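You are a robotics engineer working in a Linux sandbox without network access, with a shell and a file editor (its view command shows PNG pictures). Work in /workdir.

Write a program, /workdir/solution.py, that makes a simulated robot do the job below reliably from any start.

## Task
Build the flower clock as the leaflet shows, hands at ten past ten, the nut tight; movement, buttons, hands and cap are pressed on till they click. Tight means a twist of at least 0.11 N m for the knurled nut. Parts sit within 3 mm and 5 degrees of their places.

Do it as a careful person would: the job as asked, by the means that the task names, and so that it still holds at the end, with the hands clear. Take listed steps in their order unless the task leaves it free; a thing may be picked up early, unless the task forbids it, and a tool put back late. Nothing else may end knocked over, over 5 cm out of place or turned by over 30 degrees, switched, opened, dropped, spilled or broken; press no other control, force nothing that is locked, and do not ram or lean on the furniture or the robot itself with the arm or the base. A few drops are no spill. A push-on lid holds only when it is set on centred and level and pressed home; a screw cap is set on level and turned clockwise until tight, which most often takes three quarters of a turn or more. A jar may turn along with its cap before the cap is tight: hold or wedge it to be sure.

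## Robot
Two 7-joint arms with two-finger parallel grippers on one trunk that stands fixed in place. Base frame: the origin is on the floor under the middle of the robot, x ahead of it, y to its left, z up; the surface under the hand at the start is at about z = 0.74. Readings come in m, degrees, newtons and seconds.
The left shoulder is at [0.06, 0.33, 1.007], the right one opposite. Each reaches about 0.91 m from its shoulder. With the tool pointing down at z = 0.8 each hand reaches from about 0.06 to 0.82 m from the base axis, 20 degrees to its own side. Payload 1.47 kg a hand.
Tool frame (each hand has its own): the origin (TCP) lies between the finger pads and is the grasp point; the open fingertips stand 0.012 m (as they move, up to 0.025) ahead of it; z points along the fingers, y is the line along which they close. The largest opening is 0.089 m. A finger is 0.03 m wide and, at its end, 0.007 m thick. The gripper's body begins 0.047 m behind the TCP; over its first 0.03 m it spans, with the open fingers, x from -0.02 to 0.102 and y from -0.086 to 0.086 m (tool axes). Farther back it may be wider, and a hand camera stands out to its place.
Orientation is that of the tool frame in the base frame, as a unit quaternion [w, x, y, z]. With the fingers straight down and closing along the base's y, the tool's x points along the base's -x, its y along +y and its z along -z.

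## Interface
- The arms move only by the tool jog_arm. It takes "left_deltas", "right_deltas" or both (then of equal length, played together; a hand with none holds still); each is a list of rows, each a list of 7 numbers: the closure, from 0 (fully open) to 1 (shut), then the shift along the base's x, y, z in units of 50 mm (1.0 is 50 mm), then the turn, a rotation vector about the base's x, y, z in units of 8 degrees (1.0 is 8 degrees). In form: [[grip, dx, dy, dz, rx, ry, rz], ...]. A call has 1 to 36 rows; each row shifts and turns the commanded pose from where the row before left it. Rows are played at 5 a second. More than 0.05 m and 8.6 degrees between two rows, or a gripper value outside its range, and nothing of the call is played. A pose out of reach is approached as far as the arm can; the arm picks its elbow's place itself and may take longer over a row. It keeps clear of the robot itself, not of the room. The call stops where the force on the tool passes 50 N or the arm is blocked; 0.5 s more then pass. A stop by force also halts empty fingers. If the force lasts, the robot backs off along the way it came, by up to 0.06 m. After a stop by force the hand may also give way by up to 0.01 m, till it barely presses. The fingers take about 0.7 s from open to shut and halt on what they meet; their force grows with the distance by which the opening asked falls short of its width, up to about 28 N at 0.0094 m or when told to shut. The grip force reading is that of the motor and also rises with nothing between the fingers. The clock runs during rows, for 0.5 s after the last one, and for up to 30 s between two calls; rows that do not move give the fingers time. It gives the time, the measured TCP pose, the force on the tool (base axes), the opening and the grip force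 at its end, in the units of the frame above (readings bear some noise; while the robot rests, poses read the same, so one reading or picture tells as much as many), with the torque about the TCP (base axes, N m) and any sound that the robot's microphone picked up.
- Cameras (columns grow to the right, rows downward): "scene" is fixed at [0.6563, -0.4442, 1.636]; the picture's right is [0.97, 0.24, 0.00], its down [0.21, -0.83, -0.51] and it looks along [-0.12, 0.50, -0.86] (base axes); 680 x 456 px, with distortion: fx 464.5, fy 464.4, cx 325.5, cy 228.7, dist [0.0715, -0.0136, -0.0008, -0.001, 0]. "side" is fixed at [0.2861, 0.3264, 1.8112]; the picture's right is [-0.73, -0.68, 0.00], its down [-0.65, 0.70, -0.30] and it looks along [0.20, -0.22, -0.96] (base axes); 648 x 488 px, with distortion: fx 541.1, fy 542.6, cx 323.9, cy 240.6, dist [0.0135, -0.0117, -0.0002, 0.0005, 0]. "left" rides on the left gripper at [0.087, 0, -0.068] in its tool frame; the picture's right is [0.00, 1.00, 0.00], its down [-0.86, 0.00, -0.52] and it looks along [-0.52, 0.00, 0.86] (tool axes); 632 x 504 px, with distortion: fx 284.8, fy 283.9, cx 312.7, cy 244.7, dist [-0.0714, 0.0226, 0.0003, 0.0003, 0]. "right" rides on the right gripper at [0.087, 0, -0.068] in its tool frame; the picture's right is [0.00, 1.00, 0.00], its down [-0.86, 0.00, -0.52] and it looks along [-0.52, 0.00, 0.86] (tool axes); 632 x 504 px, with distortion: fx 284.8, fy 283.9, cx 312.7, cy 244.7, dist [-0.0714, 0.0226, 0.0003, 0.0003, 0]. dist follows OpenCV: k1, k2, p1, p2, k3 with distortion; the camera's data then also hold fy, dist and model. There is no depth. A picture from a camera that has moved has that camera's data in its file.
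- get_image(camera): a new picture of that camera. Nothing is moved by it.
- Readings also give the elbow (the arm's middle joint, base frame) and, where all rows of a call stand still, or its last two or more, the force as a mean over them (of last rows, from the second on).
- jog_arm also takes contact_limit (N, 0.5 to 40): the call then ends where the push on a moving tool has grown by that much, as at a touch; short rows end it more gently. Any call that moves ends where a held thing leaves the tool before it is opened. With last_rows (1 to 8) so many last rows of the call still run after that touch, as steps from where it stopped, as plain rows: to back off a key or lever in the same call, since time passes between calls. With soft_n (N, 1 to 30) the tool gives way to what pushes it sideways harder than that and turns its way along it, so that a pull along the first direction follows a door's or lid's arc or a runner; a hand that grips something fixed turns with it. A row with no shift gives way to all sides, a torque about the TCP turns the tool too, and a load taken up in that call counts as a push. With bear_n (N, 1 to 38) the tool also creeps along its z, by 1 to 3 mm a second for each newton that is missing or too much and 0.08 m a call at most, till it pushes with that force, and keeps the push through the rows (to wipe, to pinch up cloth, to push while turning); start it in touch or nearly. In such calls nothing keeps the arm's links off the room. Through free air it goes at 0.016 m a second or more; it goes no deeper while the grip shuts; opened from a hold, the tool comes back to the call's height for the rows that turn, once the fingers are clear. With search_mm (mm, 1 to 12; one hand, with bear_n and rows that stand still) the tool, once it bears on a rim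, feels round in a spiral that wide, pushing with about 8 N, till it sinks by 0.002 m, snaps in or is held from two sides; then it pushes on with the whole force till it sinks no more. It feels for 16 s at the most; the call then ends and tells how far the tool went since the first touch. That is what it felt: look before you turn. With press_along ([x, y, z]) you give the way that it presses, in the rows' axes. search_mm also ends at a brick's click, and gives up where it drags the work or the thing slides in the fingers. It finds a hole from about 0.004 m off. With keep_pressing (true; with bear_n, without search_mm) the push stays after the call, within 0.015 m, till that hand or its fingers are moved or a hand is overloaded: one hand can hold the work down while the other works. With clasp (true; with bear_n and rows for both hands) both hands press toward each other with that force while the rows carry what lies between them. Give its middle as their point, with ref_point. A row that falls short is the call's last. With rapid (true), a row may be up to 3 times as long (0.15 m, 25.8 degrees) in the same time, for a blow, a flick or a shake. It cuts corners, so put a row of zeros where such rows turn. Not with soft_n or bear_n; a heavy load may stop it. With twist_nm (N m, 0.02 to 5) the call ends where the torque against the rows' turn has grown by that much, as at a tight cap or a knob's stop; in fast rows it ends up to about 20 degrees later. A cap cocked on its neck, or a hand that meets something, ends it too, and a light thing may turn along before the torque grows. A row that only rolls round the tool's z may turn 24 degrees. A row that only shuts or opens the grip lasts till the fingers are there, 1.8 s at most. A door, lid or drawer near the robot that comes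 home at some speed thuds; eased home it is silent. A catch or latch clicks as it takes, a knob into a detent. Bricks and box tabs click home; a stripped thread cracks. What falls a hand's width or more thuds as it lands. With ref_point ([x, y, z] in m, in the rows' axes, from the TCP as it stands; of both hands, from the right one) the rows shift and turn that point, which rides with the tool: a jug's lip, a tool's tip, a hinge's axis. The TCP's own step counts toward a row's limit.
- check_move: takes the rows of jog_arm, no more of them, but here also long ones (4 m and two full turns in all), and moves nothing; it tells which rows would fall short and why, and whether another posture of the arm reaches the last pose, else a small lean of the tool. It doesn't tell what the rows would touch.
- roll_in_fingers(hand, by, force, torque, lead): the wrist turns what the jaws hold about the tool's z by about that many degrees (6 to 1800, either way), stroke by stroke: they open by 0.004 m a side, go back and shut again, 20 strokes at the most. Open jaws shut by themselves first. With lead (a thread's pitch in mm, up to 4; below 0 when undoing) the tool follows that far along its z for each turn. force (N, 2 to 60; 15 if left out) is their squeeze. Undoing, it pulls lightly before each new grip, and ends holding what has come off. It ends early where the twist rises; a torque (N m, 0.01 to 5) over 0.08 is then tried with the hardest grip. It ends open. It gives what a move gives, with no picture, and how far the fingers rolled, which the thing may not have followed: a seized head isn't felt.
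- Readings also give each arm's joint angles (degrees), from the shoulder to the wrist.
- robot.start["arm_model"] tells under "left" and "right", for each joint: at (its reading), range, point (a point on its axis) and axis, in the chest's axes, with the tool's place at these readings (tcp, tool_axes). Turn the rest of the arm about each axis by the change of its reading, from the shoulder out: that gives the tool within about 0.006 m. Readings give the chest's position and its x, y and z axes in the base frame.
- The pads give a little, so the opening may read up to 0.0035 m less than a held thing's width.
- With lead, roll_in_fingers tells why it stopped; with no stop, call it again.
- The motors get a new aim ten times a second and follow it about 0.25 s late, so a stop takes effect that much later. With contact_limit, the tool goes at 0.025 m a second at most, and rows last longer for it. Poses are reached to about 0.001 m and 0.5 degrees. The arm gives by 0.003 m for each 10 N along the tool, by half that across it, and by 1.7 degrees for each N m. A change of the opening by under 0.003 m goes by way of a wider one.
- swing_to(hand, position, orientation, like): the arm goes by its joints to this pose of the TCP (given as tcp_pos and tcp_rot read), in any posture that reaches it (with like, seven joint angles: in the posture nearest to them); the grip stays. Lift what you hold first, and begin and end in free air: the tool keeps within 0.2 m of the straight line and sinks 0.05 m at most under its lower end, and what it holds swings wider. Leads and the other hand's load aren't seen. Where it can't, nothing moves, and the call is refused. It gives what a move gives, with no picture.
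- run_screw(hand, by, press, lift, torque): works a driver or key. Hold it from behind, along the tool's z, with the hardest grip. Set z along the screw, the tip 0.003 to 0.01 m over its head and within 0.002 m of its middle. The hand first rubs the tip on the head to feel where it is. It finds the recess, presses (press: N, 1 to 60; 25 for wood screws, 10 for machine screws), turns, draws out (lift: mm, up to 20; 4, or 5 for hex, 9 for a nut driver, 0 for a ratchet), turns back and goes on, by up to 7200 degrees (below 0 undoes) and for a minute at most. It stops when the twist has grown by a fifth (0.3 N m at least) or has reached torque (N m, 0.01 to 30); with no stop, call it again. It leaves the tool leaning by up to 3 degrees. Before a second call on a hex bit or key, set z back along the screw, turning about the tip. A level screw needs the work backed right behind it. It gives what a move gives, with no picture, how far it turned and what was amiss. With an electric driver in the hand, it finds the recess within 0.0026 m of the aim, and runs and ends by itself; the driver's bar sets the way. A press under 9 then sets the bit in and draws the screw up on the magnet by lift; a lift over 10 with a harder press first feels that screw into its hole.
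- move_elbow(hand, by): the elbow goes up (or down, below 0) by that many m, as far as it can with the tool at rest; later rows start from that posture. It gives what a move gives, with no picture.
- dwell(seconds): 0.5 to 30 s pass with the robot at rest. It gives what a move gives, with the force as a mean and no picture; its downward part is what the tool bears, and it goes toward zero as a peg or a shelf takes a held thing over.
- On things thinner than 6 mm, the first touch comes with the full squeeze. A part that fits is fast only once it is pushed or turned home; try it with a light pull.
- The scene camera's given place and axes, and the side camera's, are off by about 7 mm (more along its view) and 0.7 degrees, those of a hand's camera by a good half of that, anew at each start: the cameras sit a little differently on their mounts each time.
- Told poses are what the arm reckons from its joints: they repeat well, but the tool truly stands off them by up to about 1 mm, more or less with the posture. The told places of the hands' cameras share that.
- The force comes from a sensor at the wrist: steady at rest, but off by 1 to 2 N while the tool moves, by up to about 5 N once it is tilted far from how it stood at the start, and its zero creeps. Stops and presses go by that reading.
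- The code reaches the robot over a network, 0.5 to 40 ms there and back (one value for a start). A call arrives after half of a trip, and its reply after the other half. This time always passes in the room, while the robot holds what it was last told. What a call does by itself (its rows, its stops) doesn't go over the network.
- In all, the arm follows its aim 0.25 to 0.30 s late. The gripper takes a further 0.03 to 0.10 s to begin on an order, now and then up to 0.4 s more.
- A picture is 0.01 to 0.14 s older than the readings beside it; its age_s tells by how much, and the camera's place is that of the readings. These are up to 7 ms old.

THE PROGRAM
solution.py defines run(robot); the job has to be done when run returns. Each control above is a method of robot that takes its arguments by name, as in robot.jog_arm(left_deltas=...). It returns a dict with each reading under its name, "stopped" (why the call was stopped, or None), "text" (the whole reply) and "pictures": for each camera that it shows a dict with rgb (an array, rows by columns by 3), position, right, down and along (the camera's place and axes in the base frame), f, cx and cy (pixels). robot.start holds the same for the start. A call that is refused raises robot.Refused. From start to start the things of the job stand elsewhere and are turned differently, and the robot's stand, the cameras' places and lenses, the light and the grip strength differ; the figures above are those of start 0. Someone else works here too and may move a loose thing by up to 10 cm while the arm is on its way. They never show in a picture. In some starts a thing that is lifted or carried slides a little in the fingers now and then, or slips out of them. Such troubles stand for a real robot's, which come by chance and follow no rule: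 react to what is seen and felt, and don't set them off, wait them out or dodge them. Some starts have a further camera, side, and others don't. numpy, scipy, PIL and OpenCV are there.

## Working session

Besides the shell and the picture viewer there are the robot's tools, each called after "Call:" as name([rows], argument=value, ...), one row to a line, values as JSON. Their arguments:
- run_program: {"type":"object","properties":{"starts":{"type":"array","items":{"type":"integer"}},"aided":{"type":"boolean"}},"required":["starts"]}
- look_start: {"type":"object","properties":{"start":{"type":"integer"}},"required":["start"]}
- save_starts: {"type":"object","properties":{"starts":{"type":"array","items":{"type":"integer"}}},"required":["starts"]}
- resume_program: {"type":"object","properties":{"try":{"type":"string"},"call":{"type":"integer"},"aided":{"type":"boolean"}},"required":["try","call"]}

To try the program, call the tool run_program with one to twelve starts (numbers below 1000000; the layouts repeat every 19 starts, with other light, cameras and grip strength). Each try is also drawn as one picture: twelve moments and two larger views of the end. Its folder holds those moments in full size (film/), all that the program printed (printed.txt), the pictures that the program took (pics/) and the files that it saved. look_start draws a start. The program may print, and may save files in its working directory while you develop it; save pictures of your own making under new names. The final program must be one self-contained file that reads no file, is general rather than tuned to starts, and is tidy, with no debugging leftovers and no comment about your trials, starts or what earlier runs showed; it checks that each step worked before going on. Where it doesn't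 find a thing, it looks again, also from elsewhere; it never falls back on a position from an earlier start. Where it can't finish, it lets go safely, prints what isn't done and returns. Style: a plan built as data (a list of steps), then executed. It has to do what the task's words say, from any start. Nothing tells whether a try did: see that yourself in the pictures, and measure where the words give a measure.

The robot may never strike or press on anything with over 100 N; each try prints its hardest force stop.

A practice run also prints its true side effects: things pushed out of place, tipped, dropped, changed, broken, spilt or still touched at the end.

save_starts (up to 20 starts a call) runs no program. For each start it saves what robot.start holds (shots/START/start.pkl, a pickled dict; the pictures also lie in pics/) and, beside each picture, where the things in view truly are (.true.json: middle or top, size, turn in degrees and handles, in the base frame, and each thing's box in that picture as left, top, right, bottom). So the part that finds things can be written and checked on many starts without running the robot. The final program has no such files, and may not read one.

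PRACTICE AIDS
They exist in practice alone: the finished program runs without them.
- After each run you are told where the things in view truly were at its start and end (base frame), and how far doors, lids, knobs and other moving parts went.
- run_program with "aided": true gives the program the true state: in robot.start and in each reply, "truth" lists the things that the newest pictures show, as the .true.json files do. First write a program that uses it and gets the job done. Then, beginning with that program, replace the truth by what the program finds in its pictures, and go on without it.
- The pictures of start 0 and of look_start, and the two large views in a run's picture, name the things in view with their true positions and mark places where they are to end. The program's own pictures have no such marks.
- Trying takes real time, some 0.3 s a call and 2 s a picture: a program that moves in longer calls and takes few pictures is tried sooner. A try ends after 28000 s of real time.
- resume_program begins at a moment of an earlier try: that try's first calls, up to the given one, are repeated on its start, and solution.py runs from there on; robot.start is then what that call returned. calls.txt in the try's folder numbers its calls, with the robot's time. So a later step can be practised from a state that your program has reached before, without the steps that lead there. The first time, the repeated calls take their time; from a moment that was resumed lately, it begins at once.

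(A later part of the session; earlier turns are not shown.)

Call:
run_program(starts=[38,39,40,41,42,43,44,45], aided=true)

```text
start 38: the program ran to its end; ended at 414 s after 246 calls; force stops 0; side effects: none; picture: runs/028_start38/film.png
truly, at the start (base frame, m): rubber washer middle [0.432, 0.265, 0.758], turned -90.0 degrees; brass washer middle [0.492, 0.265, 0.758], turned -90.0 degrees; clock dial middle [0.552, 0.42, 0.774], turned -55.0 degrees; clock movement middle [0.658, -0.259, 0.774], turned -93.0 degrees; knurled nut middle [0.552, 0.265, 0.753], turned -90.0 degrees; purple flower button middle [0.674, -0.039, 0.754], turned -77.0 degrees; yellow flower button middle [0.667, -0.097, 0.754], turned 104.0 degrees; pink flower button middle [0.394, 0.033, 0.754], turned -69.0 degrees; blue flower button middle [0.567, -0.044, 0.754], turned -13.0 degrees; purple flower button middle [0.46, -0.256, 0.754], turned 133.0 degrees; yellow flower button middle [0.531, -0.297, 0.754], turned 160.0 degrees; pink flower button middle [0.401, -0.023, 0.754], turned 151.0 degrees; blue flower button middle [0.623, -0.069, 0.754], turned -20.0 degrees; purple flower button middle [0.401, -0.199, 0.754], turned -38.0 degrees; yellow flower button middle [0.485, -0.186, 0.754], turned 83.0 degrees; pink flower button middle [0.576, -0.222, 0.754], turned -10.0 degrees
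truly, at the end (base frame, m): rubber washer middle [0.544, 0.12, 0.774], turned -90.0 degrees; brass washer middle [0.543, 0.12, 0.782], turned -83.0 degrees; clock dial middle [0.544, 0.12, 0.777], turned -90.0 degrees; clock movement middle [0.55, 0.12, 0.782], turned -90.0 degrees; knurled nut middle [0.548, 0.182, 0.787], turned -13.0 degrees; purple flower button middle [0.674, -0.039, 0.754], turned -77.0 degrees; yellow flower button middle [0.667, -0.097, 0.754], turned 104.0 degrees; pink flower button middle [0.394, 0.033, 0.754], turned -69.0 degrees; blue flower button middle [0.567, -0.044, 0.754], turned -13.0 degrees; purple flower button middle [0.46, -0.256, 0.754], turned 133.0 degrees; yellow flower button middle [0.531, -0.297, 0.754], turned 160.0 degrees; pink flower button middle [0.401, -0.023, 0.754], turned 151.0 degrees; blue flower button middle [0.623, -0.069, 0.754], turned -20.0 degrees; purple flower button middle [0.401, -0.199, 0.754], turned -38.0 degrees; yellow flower button middle [0.485, -0.186, 0.754], turned 83.0 degrees; pink flower button middle [0.576, -0.222, 0.754], turned -10.0 degrees
inject 2 dial: the part slipped out of the fingers
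inject 4 nut: the part slipped out of the fingers
nut: the fingers did not close on the part
nut: the fingers did not close on the part
nut: the fingers did not close on the part
nut: the fingers did not close on the part
nut: the fingers did not close on the part
nut: the fingers did not close on the part
nut: the fingers did not close on the part
Not done: nut, purple button at 12, yellow button at 1, pink button at 2, blue button at 3, purple button at 4, yellow button at 5, pink button at 6, blue button at 7, purple button at 8, yellow button at 9, pink button at 10, blue button at 11, hour hand, minute hand, cap
sim 414s real 642s cpu 34s calls 246 pics 67 0:38 1:44 2:109 3:41 4:139!

start 39: the program ran to its end; ended at 2426 s after 1298 calls; force stops 0; side effects: none; picture: runs/028_start39/film.png
truly, at the start (base frame, m): rubber washer middle [0.482, 0.165, 0.758], turned -90.0 degrees; brass washer middle [0.542, 0.165, 0.758], turned -90.0 degrees; clock dial middle [0.602, 0.32, 0.774], turned -55.0 degrees; clock movement middle [0.524, -0.182, 0.774], turned -62.0 degrees; knurled nut middle [0.602, 0.165, 0.753], turned -90.0 degrees; purple flower button middle [0.611, -0.122, 0.754], turned 149.0 degrees; yellow flower button middle [0.596, -0.358, 0.754], turned -14.0 degrees; pink flower button middle [0.557, -0.407, 0.751], turned 175.0 degrees; blue flower button middle [0.462, -0.048, 0.754], turned -156.0 degrees; purple flower button middle [0.412, -0.148, 0.745], turned 36.0 degrees; yellow flower button middle [0.41, -0.301, 0.745], turned 73.0 degrees; pink flower button middle [0.451, -0.307, 0.754], turned 90.0 degrees; blue flower button middle [0.503, -0.391, 0.754], turned -125.0 degrees; purple flower button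 middle [0.437, -0.361, 0.751], turned 59.0 degrees; yellow flower button middle [0.548, -0.32, 0.754], turned -159.0 degrees; pink flower button middle [0.53, -0.26, 0.754], turned 110.0 degrees
truly, at the end (base frame, m): rubber washer middle [0.602, 0.023, 0.774], turned -92.0 degrees; brass washer middle [0.602, 0.023, 0.782], turned -92.0 degrees; clock dial middle [0.602, 0.023, 0.777], turned -92.0 degrees; clock movement middle [0.607, 0.023, 0.782], turned -91.0 degrees; knurled nut middle [0.601, 0.023, 0.787], turned -29.0 degrees; purple flower button middle [0.564, -0.039, 0.786], turned 132.0 degrees; yellow flower button middle [0.539, -0.012, 0.786], turned -61.0 degrees; pink flower button middle [0.64, 0.084, 0.786], turned -165.0 degrees; blue flower button middle [0.6, -0.049, 0.786], turned -158.0 degrees; purple flower button middle [0.674, 0.021, 0.786], turned 65.0 degrees; yellow flower button middle [0.663, -0.015, 0.786], turned 132.0 degrees; pink flower button middle [0.53, 0.025, 0.786], turned 150.0 degrees; blue flower button middle [0.541, 0.06, 0.786], turned -127.0 degrees; purple flower button middle [0.568, 0.086, 0.786], turned 83.0 degrees; yellow flower button middle [0.604, 0.095, 0.786], turned -161.0 degrees; pink flower button middle [0.636, -0.041, 0.786], turned 108.0 degrees
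inject 2 dial: the part slipped out of the fingers
inject 8 blue button at 3: the part slipped out of the fingers
inject 9 purple button at 4: the part slipped out of the fingers
inject 11 pink button at 6: the part slipped out of the fingers
inject 17 hour hand: the part slipped out of the fingers
inject 18 minute hand: the part slipped out of the fingers
inject 19 cap: the part slipped out of the fingers
cap: no cap was found
cap: no cap was found
cap: no cap was found
cap: no cap was found
cap: no cap was found
cap: the arm fell short
cap: the arm fell short
Not done: cap
sim 2426s real 3584s cpu 121s calls 1298 pics 403 0:36 1:40 2:128 3:42 4:162 5:22 6:24 7:21 8:54 9:43 10:22 11:51 12:22 13:41 14:21 15:48 16:28 17:67 18:52 19:1457!

start 40: the program ran to its end; ended at 1448 s after 797 calls; force stops 0; side effects: none; picture: runs/028_start40/film.png
truly, at the start (base frame, m): rubber washer middle [0.382, 0.265, 0.758], turned -90.0 degrees; brass washer middle [0.442, 0.265, 0.758], turned -90.0 degrees; clock dial middle [0.502, 0.42, 0.774], turned -55.0 degrees; clock movement middle [0.594, -0.039, 0.774], turned 0.0 degrees; knurled nut middle [0.502, 0.265, 0.753], turned -90.0 degrees; purple flower button middle [0.559, -0.263, 0.754], turned 83.0 degrees; yellow flower button middle [0.347, -0.252, 0.754], turned 72.0 degrees; pink flower button middle [0.528, 0.002, 0.754], turned -95.0 degrees; blue flower button middle [0.356, 0.015, 0.754], turned -9.0 degrees; purple flower button middle [0.442, -0.03, 0.754], turned 68.0 degrees; yellow flower button middle [0.467, -0.29, 0.754], turned 113.0 degrees; pink flower button middle [0.314, -0.18, 0.745], turned -180.0 degrees; blue flower button middle [0.609, -0.246, 0.754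], turned 110.0 degrees; purple flower button middle [0.32, 0.19, 0.745], turned 56.0 degrees; yellow flower button middle [0.724, -0.166, 0.745], turned -89.0 degrees; pink flower button middle [0.358, -0.084, 0.754], turned 10.0 degrees
truly, at the end (base frame, m): rubber washer middle [0.496, 0.118, 0.774], turned -89.0 degrees; brass washer middle [0.496, 0.119, 0.782], turned -90.0 degrees; clock dial middle [0.496, 0.118, 0.777], turned -90.0 degrees; clock movement middle [0.502, 0.119, 0.782], turned -90.0 degrees; knurled nut middle [0.498, 0.187, 0.787], turned -39.0 degrees; purple flower button middle [0.559, -0.263, 0.754], turned 83.0 degrees; yellow flower button middle [0.347, -0.252, 0.754], turned 72.0 degrees; pink flower button middle [0.526, 0.001, 0.754], turned -96.0 degrees; blue flower button middle [0.356, 0.015, 0.754], turned -9.0 degrees; purple flower button middle [0.442, -0.03, 0.754], turned 68.0 degrees; yellow flower button middle [0.467, -0.29, 0.754], turned 113.0 degrees; pink flower button middle [0.314, -0.18, 0.745], turned -180.0 degrees; blue flower button middle [0.609, -0.246, 0.754], turned 110.0 degrees; purple flower button middle [0.32, 0.19, 0.745], turned 56.0 degrees; yellow flower button middle [0.724, -0.166, 0.745], turned -89.0 degrees; pink flower button middle [0.358, -0.084, 0.754], turned 10.0 degrees
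inject 0 movement: the part slipped out of the fingers
movement: no movement was found
movement: the movement could not be taken
inject 2 dial: the part slipped out of the fingers
inject 4 nut: the part slipped out of the fingers
nut: the fingers did not close on the part
nut: the fingers did not close on the part
nut: the fingers did not close on the part
nut: no nut was found
nut: no nut was found
nut: the fingers did not close on the part
nut: the fingers did not close on the part
Not done: nut, purple button at 12, yellow button at 1, pink button at 2, blue button at 3, purple button at 4, yellow button at 5, pink button at 6, blue button at 7, purple button at 8, yellow button at 9, pink button at 10, blue button at 11, hour hand, minute hand, cap
sim 1448s real 2135s cpu 178s calls 797 pics 251 0:887 1:40 2:88 3:41 4:351!

start 41: the program ran to its end; ended at 1091 s after 618 calls; force stops 0; side effects: none; picture: runs/028_start41/film.png
truly, at the start (base frame, m): rubber washer middle [0.532, 0.215, 0.758], turned -90.0 degrees; brass washer middle [0.592, 0.215, 0.758], turned -90.0 degrees; clock dial middle [0.652, 0.37, 0.774], turned -55.0 degrees; clock movement middle [0.653, -0.076, 0.774], turned 93.0 degrees; knurled nut middle [0.652, 0.215, 0.753], turned -90.0 degrees; purple flower button middle [0.553, -0.343, 0.754], turned 11.0 degrees; yellow flower button middle [0.575, -0.131, 0.754], turned 144.0 degrees; pink flower button middle [0.729, -0.293, 0.754], turned 18.0 degrees; blue flower button middle [0.519, 0.048, 0.754], turned -132.0 degrees; purple flower button middle [0.895, -0.256, 0.745], turned -119.0 degrees; yellow flower button middle [0.486, -0.184, 0.752], turned 29.0 degrees; pink flower button middle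 [0.617, -0.321, 0.754], turned -155.0 degrees; blue flower button middle [0.59, -0.231, 0.754], turned 152.0 degrees; purple flower button middle [0.581, -0.074, 0.754], turned -99.0 degrees; yellow flower button middle [0.66, -0.338, 0.754], turned -169.0 degrees; pink flower button middle [0.459, -0.076, 0.745], turned -83.0 degrees
truly, at the end (base frame, m): rubber washer middle [0.646, 0.07, 0.774], turned -90.0 degrees; brass washer middle [0.646, 0.07, 0.782], turned -61.0 degrees; clock dial middle [0.646, 0.07, 0.777], turned -90.0 degrees; clock movement middle [0.652, 0.07, 0.782], turned -90.0 degrees; knurled nut middle [0.646, 0.07, 0.787], turned -50.0 degrees; purple flower button middle [0.61, 0.008, 0.786], turned -82.0 degrees; yellow flower button middle [0.709, 0.034, 0.786], turned 143.0 degrees; pink flower button middle [0.729, -0.293, 0.754], turned 18.0 degrees; blue flower button middle [0.584, 0.106, 0.786], turned -73.0 degrees; purple flower button middle [0.963, -0.256, 0.745], turned -123.0 degrees; yellow flower button middle [0.563, -0.018, 0.754], turned 25.0 degrees; pink flower button middle [0.574, 0.07, 0.786], turned -172.0 degrees; blue flower button middle [0.596, -0.235, 0.754], turned 150.0 degrees; purple flower button middle [0.718, 0.07, 0.786], turned -99.0 degrees; yellow flower button middle [0.584, 0.034, 0.786], turned 131.0 degrees; pink flower button middle [0.682, 0.008, 0.786], turned -68.0 degrees
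inject 0 movement: the part slipped out of the fingers
inject 2 dial: the part slipped out of the fingers
inject 7 pink button at 2: the part slipped out of the fingers
inject 9 purple button at 4: the part slipped out of the fingers
purple button at 4: the fingers did not close on the part
purple button at 4: the arm fell short
purple button at 4: the arm fell short
inject 10 yellow button at 5: the part slipped out of the fingers
purple button at 8: the arm fell short
purple button at 8: the arm fell short
purple button at 8: the arm fell short
purple button at 8: the arm fell short
purple button at 8: the arm fell short
purple button at 8: the arm fell short
purple button at 8: the arm fell short
purple button at 8: the arm fell short
Not done: purple button at 8, yellow button at 9, pink button at 10, blue button at 11, hour hand, minute hand, cap
sim 1091s real 1877s cpu 74s calls 618 pics 135 0:142 1:40 2:32 3:44 4:151 5:19 6:20 7:56 8:41 9:200 10:74 11:22 12:19 13:188!

start 42: the program ran to its end; ended at 1419 s after 730 calls; force stops 0; side effects: none; picture: runs/028_start42/film.png
truly, at the start (base frame, m): rubber washer middle [0.482, 0.215, 0.758], turned -90.0 degrees; brass washer middle [0.542, 0.215, 0.758], turned -90.0 degrees; clock dial middle [0.602, 0.37, 0.774], turned -55.0 degrees; clock movement middle [0.664, -0.085, 0.774], turned 106.0 degrees; knurled nut middle [0.479, 0.146, 0.753], turned 118.0 degrees; purple flower button middle [0.687, -0.293, 0.754], turned -28.0 degrees; yellow flower button middle [0.622, -0.31, 0.754], turned 86.0 degrees; pink flower button middle [0.526, -0.058, 0.754], turned -165.0 degrees; blue flower button middle [0.681, -0.16, 0.754], turned -121.0 degrees; purple flower button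 middle [0.42, 0.095, 0.745], turned 31.0 degrees; yellow flower button middle [0.409, -0.089, 0.745], turned 172.0 degrees; pink flower button middle [0.475, -0.047, 0.754], turned 70.0 degrees; blue flower button middle [0.426, -0.026, 0.745], turned 117.0 degrees; purple flower button middle [0.451, -0.306, 0.754], turned -97.0 degrees; yellow flower button middle [0.524, -0.269, 0.754], turned -70.0 degrees; pink flower button middle [0.418, 0.152, 0.745], turned -32.0 degrees
truly, at the end (base frame, m): rubber washer middle [0.592, 0.07, 0.774], turned -90.0 degrees; brass washer middle [0.536, 0.196, 0.75], turned 52.0 degrees; clock dial middle [0.592, 0.07, 0.777], turned -90.0 degrees; clock movement middle [0.598, 0.07, 0.782], turned -89.0 degrees; knurled nut middle [0.479, 0.146, 0.753], turned 118.0 degrees; purple flower button middle [0.687, -0.293, 0.754], turned -28.0 degrees; yellow flower button middle [0.622, -0.31, 0.754], turned 86.0 degrees; pink flower button middle [0.521, -0.064, 0.754], turned -168.0 degrees; blue flower button middle [0.681, -0.16, 0.754], turned -121.0 degrees; purple flower button middle [0.42, 0.095, 0.745], turned 31.0 degrees; yellow flower button middle [0.409, -0.089, 0.745], turned 172.0 degrees; pink flower button middle [0.475, -0.047, 0.754], turned 70.0 degrees; blue flower button middle [0.426, -0.026, 0.745], turned 117.0 degrees; purple flower button middle [0.451, -0.306, 0.754], turned -97.0 degrees; yellow flower button middle [0.524, -0.269, 0.754], turned -70.0 degrees; pink flower button middle [0.418, 0.152, 0.745], turned -32.0 degrees
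inject 0 movement: the part slipped out of the fingers
inject 2 dial: the part slipped out of the fingers
brass washer: the part slipped out of the fingers
brass washer: no brass washer was found
brass washer: no brass washer was found
brass washer: no brass washer was found
brass washer: no brass washer was found
brass washer: no brass washer was found
brass washer: no brass washer was found
brass washer: no brass washer was found
Not done: brass washer, nut, purple button at 12, yellow button at 1, pink button at 2, blue button at 3, purple button at 4, yellow button at 5, pink button at 6, blue button at 7, purple button at 8, yellow button at 9, pink button at 10, blue button at 11, hour hand, minute hand, cap
sim 1419s real 1864s cpu 187s calls 730 pics 247 0:222 1:46 2:109 3:1001!

start 43: the program ran to its end; ended at 2429 s after 1370 calls; force stops 0; side effects: none; picture: runs/028_start43/film.png
truly, at the start (base frame, m): rubber washer middle [0.482, 0.265, 0.758], turned -90.0 degrees; brass washer middle [0.542, 0.265, 0.758], turned -90.0 degrees; clock dial middle [0.602, 0.42, 0.774], turned -55.0 degrees; clock movement middle [0.61, -0.275, 0.774], turned 108.0 degrees; knurled nut middle [0.602, 0.265, 0.753], turned -90.0 degrees; purple flower button middle [0.501, -0.298, 0.754], turned 37.0 degrees; yellow flower button middle [0.414, -0.008, 0.745], turned 7.0 degrees; pink flower button middle [0.436, 0.101, 0.751], turned -142.0 degrees; blue flower button middle [0.84, -0.11, 0.745], turned 137.0 degrees; purple flower button middle [0.533, -0.145, 0.754], turned -134.0 degrees; yellow flower button middle [0.482, -0.079, 0.754], turned 149.0 degrees; pink flower button middle [0.535, -0.19, 0.754], turned 175.0 degrees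; blue flower button middle [0.599, -0.161, 0.754], turned 149.0 degrees; purple flower button middle [0.417, -0.183, 0.745], turned -174.0 degrees; yellow flower button middle [0.468, -0.255, 0.754], turned 176.0 degrees; pink flower button middle [0.412, -0.059, 0.745], turned -53.0 degrees
truly, at the end (base frame, m): rubber washer middle [0.592, 0.118, 0.774], turned -77.0 degrees; brass washer middle [0.591, 0.117, 0.782], turned -78.0 degrees; clock dial middle [0.592, 0.117, 0.777], turned -77.0 degrees; clock movement middle [0.598, 0.119, 0.782], turned -76.0 degrees; knurled nut middle [0.592, 0.118, 0.787], turned -18.0 degrees; purple flower button middle [0.571, 0.048, 0.786], turned 11.0 degrees; yellow flower button middle [0.539, 0.068, 0.786], turned 5.0 degrees; pink flower button middle [0.612, 0.186, 0.786], turned -128.0 degrees; blue flower button middle [0.523, 0.138, 0.786], turned -48.0 degrees; purple flower button middle [0.662, 0.133, 0.786], turned -137.0 degrees; yellow flower button middle [0.575, 0.187, 0.786], turned 145.0 degrees; pink flower button middle [0.521, 0.101, 0.786], turned 173.0 degrees; blue flower button middle [0.608, 0.047, 0.786], turned 177.0 degrees; purple flower button middle [0.542, 0.17, 0.786], turned -131.0 degrees; yellow flower button middle [0.66, 0.096, 0.786], turned -111.0 degrees; pink flower button middle [0.641, 0.064, 0.786], turned -9.0 degrees
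inject 2 dial: the part slipped out of the fingers
nut: it is not seen in its place
inject 8 blue button at 3: the part slipped out of the fingers
inject 9 purple button at 4: the part slipped out of the fingers
inject 12 blue button at 7: the part slipped out of the fingers
inject 13 purple button at 8: the part slipped out of the fingers
inject 14 yellow button at 9: the part slipped out of the fingers
inject 15 pink button at 10: the part slipped out of the fingers
inject 17 hour hand: the part slipped out of the fingers
inject 18 minute hand: the part slipped out of the fingers
inject 19 cap: the part slipped out of the fingers
cap: no cap was found
cap: no cap was found
cap: no cap was found
cap: no cap was found
cap: no cap was found
cap: no cap was found
cap: no cap was found
Not done: cap
sim 2429s real 3527s cpu 120s calls 1370 pics 426 0:40 1:47 2:62 3:43 4:203 5:20 6:23 7:24 8:69 9:52 10:18 11:25 12:110 13:63 14:92 15:84 16:18 17:62 18:65 19:1270!

start 44: the program ran to its end; ended at 1178 s after 710 calls; force stops 0; side effects: none; picture: runs/028_start44/film.png
truly, at the start (base frame, m): rubber washer middle [0.482, 0.215, 0.758], turned -90.0 degrees; brass washer middle [0.542, 0.215, 0.758], turned -90.0 degrees; clock dial middle [0.602, 0.37, 0.774], turned -55.0 degrees; clock movement middle [0.817, -0.203, 0.765], turned 79.0 degrees; knurled nut middle [0.471, 0.11, 0.753], turned -146.0 degrees; purple flower button middle [0.63, -0.342, 0.754], turned -40.0 degrees; yellow flower button middle [0.417, 0.205, 0.745], turned 17.0 degrees; pink flower button middle [0.707, -0.154, 0.754], turned -162.0 degrees; blue flower button middle [0.482, 0.163, 0.754], turned 164.0 degrees; purple flower button middle [0.69, -0.071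, 0.754], turned -12.0 degrees; yellow flower button middle [0.414, 0.037, 0.745], turned 8.0 degrees; pink flower button middle [0.448, -0.073, 0.754], turned 135.0 degrees; blue flower button middle [0.653, -0.289, 0.754], turned 148.0 degrees; purple flower button middle [0.436, -0.029, 0.751], turned 160.0 degrees; yellow flower button middle [0.413, -0.259, 0.745], turned -61.0 degrees; pink flower button middle [0.64, -0.056, 0.754], turned 158.0 degrees
truly, at the end (base frame, m): rubber washer middle [0.591, 0.073, 0.774], turned -90.0 degrees; brass washer middle [0.591, 0.073, 0.782], turned -101.0 degrees; clock dial middle [0.59, 0.073, 0.777], turned -91.0 degrees; clock movement middle [0.596, 0.073, 0.782], turned -90.0 degrees; knurled nut middle [0.59, 0.073, 0.787], turned -69.0 degrees; purple flower button middle [0.662, 0.072, 0.786], turned -102.0 degrees; yellow flower button middle [0.652, 0.036, 0.786], turned 61.0 degrees; pink flower button middle [0.518, 0.074, 0.786], turned 167.0 degrees; blue flower button middle [0.589, 0.001, 0.786], turned 163.0 degrees; purple flower button middle [0.553, 0.011, 0.786], turned -29.0 degrees; yellow flower button middle [0.591, 0.145, 0.786], turned 0.0 degrees; pink flower button middle [0.627, 0.135, 0.786], turned 69.0 degrees; blue flower button middle [0.528, 0.11, 0.786], turned 57.0 degrees; purple flower button middle [0.555, 0.136, 0.786], turned 172.0 degrees; yellow flower button middle [0.527, 0.038, 0.786], turned -92.0 degrees; pink flower button middle [0.625, 0.01, 0.786], turned 157.0 degrees
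inject 0 movement: the part slipped out of the fingers
inject 2 dial: the part slipped out of the fingers
purple button at 12: the fingers did not close on the part
inject 5 purple button at 12: the part slipped out of the fingers
inject 7 pink button at 2: the part slipped out of the fingers
inject 12 blue button at 7: the part slipped out of the fingers
inject 14 yellow button at 9: the part slipped out of the fingers
inject 17 hour hand: the part slipped out of the fingers
inject 18 minute hand: the part slipped out of the fingers
minute hand: the minute hand would not go on
The clock is built.
sim 1178s real 2240s cpu 99s calls 710 pics 166 0:98 1:46 2:117 3:41 4:151 5:66 6:23 7:53 8:19 9:19 10:21 11:20 12:56 13:43 14:62 15:55 16:20 17:62 18:130 19:36

start 45: the program ran to its end; ended at 1821 s after 1054 calls; force stops 0; side effects: none; picture: runs/028_start45/film.png
truly, at the start (base frame, m): rubber washer middle [0.482, 0.165, 0.758], turned -90.0 degrees; brass washer middle [0.542, 0.165, 0.758], turned -90.0 degrees; clock dial middle [0.602, 0.32, 0.774], turned -55.0 degrees; clock movement middle [0.694, -0.139, 0.774], turned 0.0 degrees; knurled nut middle [0.602, 0.165, 0.753], turned -90.0 degrees; purple flower button middle [0.426, -0.25, 0.745], turned -117.0 degrees; yellow flower button middle [0.414, -0.203, 0.745], turned 71.0 degrees; pink flower button middle [0.416, -0.299, 0.745], turned 127.0 degrees; blue flower button middle [0.544, -0.339, 0.754], turned -45.0 degrees; purple flower button middle [0.47, -0.071, 0.754], turned 9.0 degrees; yellow flower button middle [0.462, -0.012, 0.754], turned 65.0 degrees; pink flower button middle [0.845, -0.23, 0.745], turned -118.0 degrees; blue flower button middle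 [0.616, -0.196, 0.754], turned -113.0 degrees; purple flower button middle [0.458, 0.121, 0.754], turned -37.0 degrees; yellow flower button middle [0.573, -0.092, 0.754], turned 98.0 degrees; pink flower button middle [0.415, -0.099, 0.745], turned -111.0 degrees
truly, at the end (base frame, m): rubber washer middle [0.621, 0.037, 0.774], turned -93.0 degrees; brass washer middle [0.62, 0.037, 0.782], turned -101.0 degrees; clock dial middle [0.621, 0.037, 0.777], turned -93.0 degrees; clock movement middle [0.626, 0.037, 0.782], turned -93.0 degrees; knurled nut middle [0.62, 0.037, 0.787], turned -62.0 degrees; purple flower button middle [0.581, -0.023, 0.786], turned -121.0 degrees; yellow flower button middle [0.625, 0.109, 0.786], turned 83.0 degrees; pink flower button middle [0.653, -0.027, 0.786], turned 154.0 degrees; blue flower button middle [0.524, -0.005, 0.761], turned 22.0 degrees; purple flower button middle [0.693, 0.033, 0.786], turned 6.0 degrees; yellow flower button middle [0.556, 0.005, 0.786], turned 16.0 degrees; pink flower button middle [0.549, 0.041, 0.786], turned -151.0 degrees; blue flower button middle [0.616, -0.035, 0.786], turned -114.0 degrees; purple flower button middle [0.588, 0.102, 0.786], turned -40.0 degrees; yellow flower button middle [0.681, -0.002, 0.786], turned 95.0 degrees; pink flower button middle [0.66, 0.097, 0.786], turned -114.0 degrees
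inject 2 dial: the part slipped out of the fingers
dial: the fingers did not close on the part
brass washer: the part slipped out of the fingers
inject 8 blue button at 3: the part slipped out of the fingers
inject 12 blue button at 7: the part slipped out of the fingers
blue button at 11: no blue button was found
blue button at 11: no blue button was found
blue button at 11: no blue button was found
blue button at 11: no blue button was found
blue button at 11: no blue button was found
blue button at 11: no blue button was found
blue button at 11: no blue button was found
blue button at 11: no blue button was found
Not done: blue button at 11, hour hand, minute hand, cap
sim 1820s real 2786s cpu 116s calls 1054 pics 306 0:38 1:40 2:165 3:30 4:154 5:19 6:19 7:24 8:34 9:19 10:19 11:23 12:74 13:26 14:20 15:25 16:1050!
```

```bash
cd /workdir; for s in 42 45; do echo "--- $s"; X="travel 1r|swing|seen_at" W=190 ./L 028_start$s "=== step 3" 0 19; done
```

```text
--- 42
=== step 3 brass washer after call 229
 plan_grasp: brass washer (542.4 214.9 756.8) y-0.0 t0.0 s1.00: left grip (542.4 214.9 778.8) yaw 165 lean 0 in(0.0 -0.0 21.9) ground False play 0.006
230 417s l inspect.look_from.travel 15r d(-84.9 84.1 0.9) a105 -> (540.7 215.4 842.9) F[0.2,-0.1,-0.3] w88.8 g0.0 q5,-0 
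 inspect: brass washer (542.4 214.9 756.8) y-0.0 t0.0 s1.00 -> brass washer (542.1 215.1 756.8) y0.0 t0.0 s0.96
 plan_grasp: brass washer (542.1 215.1 756.8) y0.0 t0.0 s0.96: left grip (542.1 215.1 778.7) yaw 165 lean 0 in(-0.0 0.0 21.9) ground False play 0.006
232 419s l grasp.travel 2r d(-0.0 0.3 -1.8) -> (541.4 215.5 840.2) F[0.2,-0.1,0.0] w33.6 g0.0 q5,-1 
233 420s l grasp.move 4r d(-0.6 0.0 -47.7) -> (540.2 215.1 793.2) F[0.1,-0.2,0.2] w33.6 g0.0 q5,1 
234 423s l grasp.feel 9r d(0.6 0.4 -14.7) cl2.0 -> (541.1 216.3 779.1) F[0.0,-0.1,0.2] w33.6 g0.1 q5,1 
235 424s l grasp.close_on 1r d(0.0 0.0 0.0) -> (541.0 216.0 779.1) F[-0.1,-0.7,0.1] w20.4 g26.5 q5,1 
236 425s l _br.bring.travel 10r d(50.1 -145.4 62.2) -> (541.3 216.3 780.4) F[0.0,-0.6,0.4] w19.6 g0.5 q5,1 STOP2 the held thing left the tool; 
237 426s l open_to 1r d(0.0 0.0 0.0) -> (541.0 216.2 779.2) F[0.3,0.5,0.2] w27.6 g0.0 q5,1 
238 428s l travel 6r d(0.0 0.0 62.1) -> (540.7 216.5 841.5) F[0.0,-0.1,0.2] w27.6 g0.1 q5,0 
241 436s r find_clock.look_from.travel 25r d(102.4 541.5 -51.9) a193 -> (443.2 73.1 947.0) F[0.3,0.1,-0.1] w88.8 g0.0 q22,-115 
 see_clock: True (589.8 70.6 781.5) y0.4 t0.1 [sup 0.94 n486 b-0.02]
243 440s r look_from.travel 17r d(148.0 -2.2 -105.9) a130 -> (592.0 71.0 842.0) F[0.6,0.1,-0.3] w88.8 g0.0 q-1,-1 
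 see_clock: True (590.1 70.2 782.0) y0.4 t0.1 [sup 0.99 n762 b-0.03]
247 444s r on_seat.travel 10r d(-0.8 -0.2 -0.5) a70 -> (591.0 71.3 840.6) F[0.4,-0.2,-0.3] w88.8 g0.1 q-13,64 
 see_clock: True (590.1 70.0 782.2) y0.4 t0.1 [sup 0.98 n768 b-0.01]
249 446s r on_seat.travel 10r d(0.4 -0.6 0.0) a70 -> (591.3 70.3 841.0) F[0.3,-0.1,-0.4] w88.8 g0.1 q0,0 
 see_clock: True (590.1 70.3 782.1) y0.4 t0.1 [sup 0.99 n762 b-0.02]
--- 45
=== step 3 brass washer after call 154
 plan_grasp: brass washer (541.5 165.4 756.8) y-0.0 t0.0 s1.00: left grip (541.5 165.4 778.8) yaw -165 lean 0 in(-0.0 -0.0 21.9) ground False play 0.006
155 281s l inspect.look_from.travel 7r d(-16.0 202.7 0.9) a44 -> (540.9 166.6 842.1) F[0.2,0.5,-0.5] w88.7 g0.1 q3,35 
 inspect: brass washer (541.5 165.4 756.8) y-0.0 t0.0 s1.00 -> brass washer (542.4 164.6 756.7) y-0.0 t0.0 s1.00
 plan_grasp: brass washer (542.4 164.6 756.7) y-0.0 t0.0 s1.00: left grip (542.4 164.6 778.7) yaw -165 lean 0 in(0.0 0.0 21.9) ground False play 0.006
157 283s l grasp.travel 2r d(0.9 -1.0 -0.8) -> (542.0 165.4 840.9) F[0.0,0.3,-0.2] w34.0 g0.1 q3,35 
158 284s l grasp.move 4r d(-0.2 0.0 -48.3) a1 -> (540.9 166.0 792.8) F[0.2,0.4,-0.1] w34.0 g0.0 q3,35 
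159 286s l grasp.feel 9r d(0.9 -0.6 -14.2) cl2.0 -> (542.1 164.7 778.2) F[0.2,0.6,-0.1] w34.0 g0.0 q3,35 
160 287s l grasp.close_on 1r d(0.0 0.0 0.0) -> (542.1 164.7 778.4) F[0.1,0.4,-0.3] w21.1 g10.0 q3,35 
161 290s l _br.bring.travel 10r d(50.9 -140.3 63.0) a1 -> (592.4 24.2 841.9) F[-0.2,0.4,-0.2] w21.1 g3.0 q6,47 
 see_load: True d(0.2 -0.1 -0.2) t0.2 y0.0 world (593.1 23.5 820.9) y-0.7 t0.3 [1.4,0.86,0.8,0.0]
 see_clock: True (593.8 23.4 782.1) y-0.8 t0.2 [sup 0.94 n725 b0.09]
 gap: 38.8 off (-0.6 0.0 38.8)
163 293s l _br.bring.feel 9r d(0.6 -0.0 -30.0) cl2.0 -> (593.6 24.4 811.5) F[0.1,0.2,-0.4] w20.4 g1.3 q5,47 STOP9 the held thing left the tool; 
164 294s l open_to 1r d(0.0 0.0 0.0) -> (593.7 24.4 811.6) F[-0.1,0.2,-0.3] w27.9 g0.0 q5,47 
165 295s l travel 4r d(0.0 0.0 29.8) -> (594.0 24.5 841.4) F[0.1,0.3,-0.4] w27.9 g0.1 q6,47 
168 304s r find_clock.look_from.travel 23r d(292.9 490.4 -51.2) a178 -> (632.3 21.3 948.2) F[0.1,0.2,-0.3] Tz0.02 w88.4 g0.1 q24,-113 
 see_clock: True (591.5 24.2 782.0) y-1.0 t0.1 [sup 0.98 n646 b-0.13]
170 308s r look_from.travel 17r d(-39.9 2.4 -107.5) a118 -> (593.1 22.1 842.2) F[0.0,-0.2,0.1] Tz0.03 w88.4 g0.0 q4,2 
 see_clock: True (592.0 24.3 781.8) y-1.0 t0.2 [sup 0.99 n762 b-0.02]
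```

```bash
cd /workdir && echo "--- 38"; sed -n '/=== step 4/,$p' runs/028_start38/log.txt | sed -n '/INJECT/,$p' | grep -E "inspect [0-9]|plan_gr|grasp\.(feel|close|shift|move)" | head -14 | sed -E 's/ Tz[-0-9.]*//; s/stopped in row/STOP/' | cut -c1-170; echo "--- 41"; sed -n '/=== step 9 /,/=== step 10/p' runs/028_start41/log.txt | grep -v -E "get_image|seen_at|swing|see_clock" | sed -E 's/ Tz[-0-9.]*//; s/stopped in row/STOP/' | grep -E -B7 -A6 -m1 "close_on.* w[0-9]\.[0-9] " | cut -c1-175
```

```text
--- 38
160 297s l take_in_place.grasp.move 2r d(-0.4 0.1 -16.9) a0  -> (542.8 121.1 824.8) F[0.3, 0.2, -0.3] w36.4 g0.0 q16,-62  
161 299s l take_in_place.grasp.feel 8r d(-0.1 0.0 -13.7) a0 {'contact_limit': 2.0} -> (542.3 121.5 810.2) F[0.3, 0.3, -0.3] w36.4 g0.1 q15,-62  
162 300s l take_in_place.grasp.close_on 1r d(0.0 0.0 0.0) a0  -> (542.1 121.5 810.1) F[0.1, 0.2, -0.1] w7.5 g27.6 q15,-62  
172 313s l take_in_place.grasp.move 2r d(0.2 0.2 -15.9) a0  -> (541.7 120.9 825.2) F[0.2, 0.4, -0.8] w36.4 g0.1 q9,-5  
173 315s l take_in_place.grasp.feel 8r d(0.7 -0.2 -13.4) a0 {'contact_limit': 2.0} -> (542.8 120.4 812.1) F[0.2, 0.0, -0.4] w36.4 g0.0 q9,-4  
174 316s l take_in_place.grasp.close_on 1r d(0.0 0.0 0.0) a0  -> (542.7 120.3 812.1) F[0.0, 0.4, -0.3] w6.0 g27.6 q9,-4  
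184 329s l take_in_place.grasp.move 2r d(0.2 0.5 -16.6) a0  -> (542.3 121.3 825.0) F[0.6, 0.1, -0.9] w36.8 g0.2 q7,-5  
185 331s l take_in_place.grasp.feel 8r d(0.2 -0.3 -13.5) a0 {'contact_limit': 2.0} -> (541.8 121.2 811.9) F[0.5, 0.2, -0.9] w36.8 g0.1 q7,-5  
186 333s l take_in_place.grasp.close_on 1r d(0.0 0.0 0.0) a0  -> (541.6 121.0 811.9) F[-0.2, -0.1, -0.6] w6.0 g27.5 q7,-5  
198 349s l take_in_place.grasp.move 2r d(-0.1 0.0 -17.3) a0  -> (543.5 121.1 824.5) F[0.1, 0.2, -0.9] w36.8 g0.2 q17,-61  
199 351s l take_in_place.grasp.feel 8r d(-0.4 0.4 -13.8) a0 {'contact_limit': 2.0} -> (543.0 122.5 810.3) F[0.3, 0.1, -0.5] w36.8 g0.1 q16,-61  
200 352s l take_in_place.grasp.close_on 1r d(0.0 0.0 0.0) a0  -> (542.2 121.5 810.0) F[0.3, 0.3, -0.6] w7.5 g28.2 q16,-61  
212 367s l take_in_place.grasp.move 2r d(-0.1 -0.0 -16.8) a0  -> (542.9 121.9 824.8) F[0.3, 0.2, -0.5] w36.4 g0.1 q19,-61  
213 369s l take_in_place.grasp.feel 9r d(0.4 -0.4 -14.1) a0 {'contact_limit': 2.0} -> (543.5 121.1 810.5) F[0.1, -0.3, -0.7] w36.4 g0.0 q18,-61  
--- 41
   plan_grasp 0.2s: purple button (890.7 -252.9 741.1) y0.3 t9.0 s0.78: right CARRY (886.5 -257.0 772.4) yaw 180 lean 33 in(-13.3 0.3 28.9) ground True play 0.006
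364 616s r inspect.look_from.go.travel 16r d(278.9 -265.9 2.5) a57  -> (887.7 -257.3 843.3) F[-0.1, 0.4, 0.4] w88.8 g0.0 q-7,12  
   inspect 0.1s: purple button (890.7 -252.9 741.1) y0.3 t9.0 s0.78 -> purple button (894.5 -255.5 741.0) y-0.0 t0.0 s0.98
   plan_grasp 0.2s: purple button (894.5 -255.5 741.0) y-0.0 t0.0 s0.98: right CARRY (888.3 -255.5 769.8) yaw 180 lean 36 in(-12.0 0.0 26.9) ground False play 0.006
366 618s r take.grasp.go.travel 5r d(1.3 1.2 1.1) a12  -> (888.6 -255.9 845.1) F[0.0, 0.4, 0.3] w35.6 g0.0 q-3,9  
367 620s r take.grasp.move 5r d(0.5 -0.1 -61.7) a0  -> (889.5 -256.0 783.4) F[-0.3, 0.5, 0.6] w35.6 g0.0 q-3,10  
368 622s r take.grasp.feel 9r d(-0.4 -0.0 -14.0) a0 {'contact_limit': 2.0} -> (888.9 -256.2 769.1) F[-0.3, 0.4, 0.4] w35.6 g0.1 q-3,10  
369 624s r take.grasp.close_on 1r d(0.0 0.0 0.0) a0  -> (888.8 -256.2 769.0) F[-0.4, 0.4, 0.3] w0.0 g22.5 q-3,10  
370 625s r let_go.open_to 1r d(0.0 0.0 0.0) a0  -> (888.9 -256.1 769.5) F[-0.2, 0.6, 1.2] w8.0 g0.1 q-3,10  
371 626s r let_go.go.travel 6r d(0.0 0.0 75.0) a0  -> (887.8 -255.7 844.1) F[-0.3, 0.5, 0.7] w8.0 g0.0 q-3,9  
372 633s r find_clock.look_from.go.travel 26r d(-212.5 175.9 105.4) a145  -> (675.9 -79.3 949.3) F[0.4, 0.6, -0.2] w88.8 g0.1 q40,-108  
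374 637s r look_from.go.travel 15r d(-66.4 87.3 -106.9) a111  -> (609.7 7.1 842.5) F[0.2, 0.7, 0.2] w88.8 g0.0 q22,9  
376 638s r on_seat.go.travel 1r d(0.0 0.0 0.0) a0  -> (609.7 7.0 842.5) F[0.0, 0.9, 0.1] w88.8 g0.1 q22,9  
378 640s r on_seat.go.travel 10r d(0.2 0.9 -0.2) a70  -> (609.7 7.9 842.3) F[0.1, 0.7, -0.3] w88.8 g0.0 q34,-56  
```

```bash
cd /workdir && ls && wc -l src/*.py && cat build.py
```

```text
L
__pycache__
build.py
dev.py
dims.py
dv.py
e1.py
e2.py
e3.py
e4.py
e5.py
e6.py
e7.py
e8.py
e9.py
ed.py
fake.py
fitdev.py
geo.py
lab.py
mont.py
pics
runs
shots
solution.py
src
start0
t1.py
t10.py
t11.py
t12.py
t13.py
t14.py
t15.py
t16.py
t17.py
t18.py
t19.py
t2.py
t20.py
t21.py
t22.py
t23.py
t24.py
t25.py
t26.py
t27.py
t28.py
t29.py
t3.py
t30.py
t31.py
t32.py
t33.py
t34.py
t4.py
t40.py
t41.py
t42.py
t43.py
t5.py
t50.py
t51.py
t52.py
t53.py
t54.py
t55.py
t56.py
t57.py
t58.py
t59.py
t6.py
t60.py
t61.py
t62.py
t63.py
t7.py
t70.py
t71.py
t72.py
t73.py
t74.py
t75.py
t8.py
t9.py
v
x
   104 src/a_head.py
   211 src/b_view.py
   177 src/c_parts.py
    73 src/d_gripper.py
   353 src/e_scene.py
   217 src/f_arm.py
   146 src/g_planner.py
   593 src/h_builder.py
    48 src/i_plan.py
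   135 src/z_dev.py
  2057 total
"""python build.py [final] [until=N] [resume=runs/xxx:step]"""
import sys,glob,base64,zlib,re
a=dict(x.split('=') if '=' in x else (x,1) for x in sys.argv[1:])
src=''.join(open(f).read() for f in sorted(glob.glob('/workdir/src/[a-y]_*.py')))
if 'final' not in a:
    d=open('/workdir/src/z_dev.py').read()
    if 'until' in a: d=d.replace('UNTIL = 99','UNTIL = '+a['until'])
    if 'inject' in a: d=d.replace('INJECT = {}','INJECT = {'+a['inject']+'}')
    if 'resume' in a:
        r,s=a['resume'].split(':'); 
        f=[f for f in (f'{r}/st/step{s}.z',f'{r}/step{s}.z') if glob.glob(f)][0]
        d=d.replace('RESUME = None','RESUME = '+repr(base64.b64encode(open(f,'rb').read())))
        print([l for l in open(r+'/log.txt') if l.startswith(f'=== step {s} ')])
    src+=d
    if 'exp' in a: src+=open(a['exp']).read()
compile(src,'solution.py','exec'); open(a.get('out','/workdir/solution.py'),'w').write(src); print(len(src.splitlines()),'lines')
```

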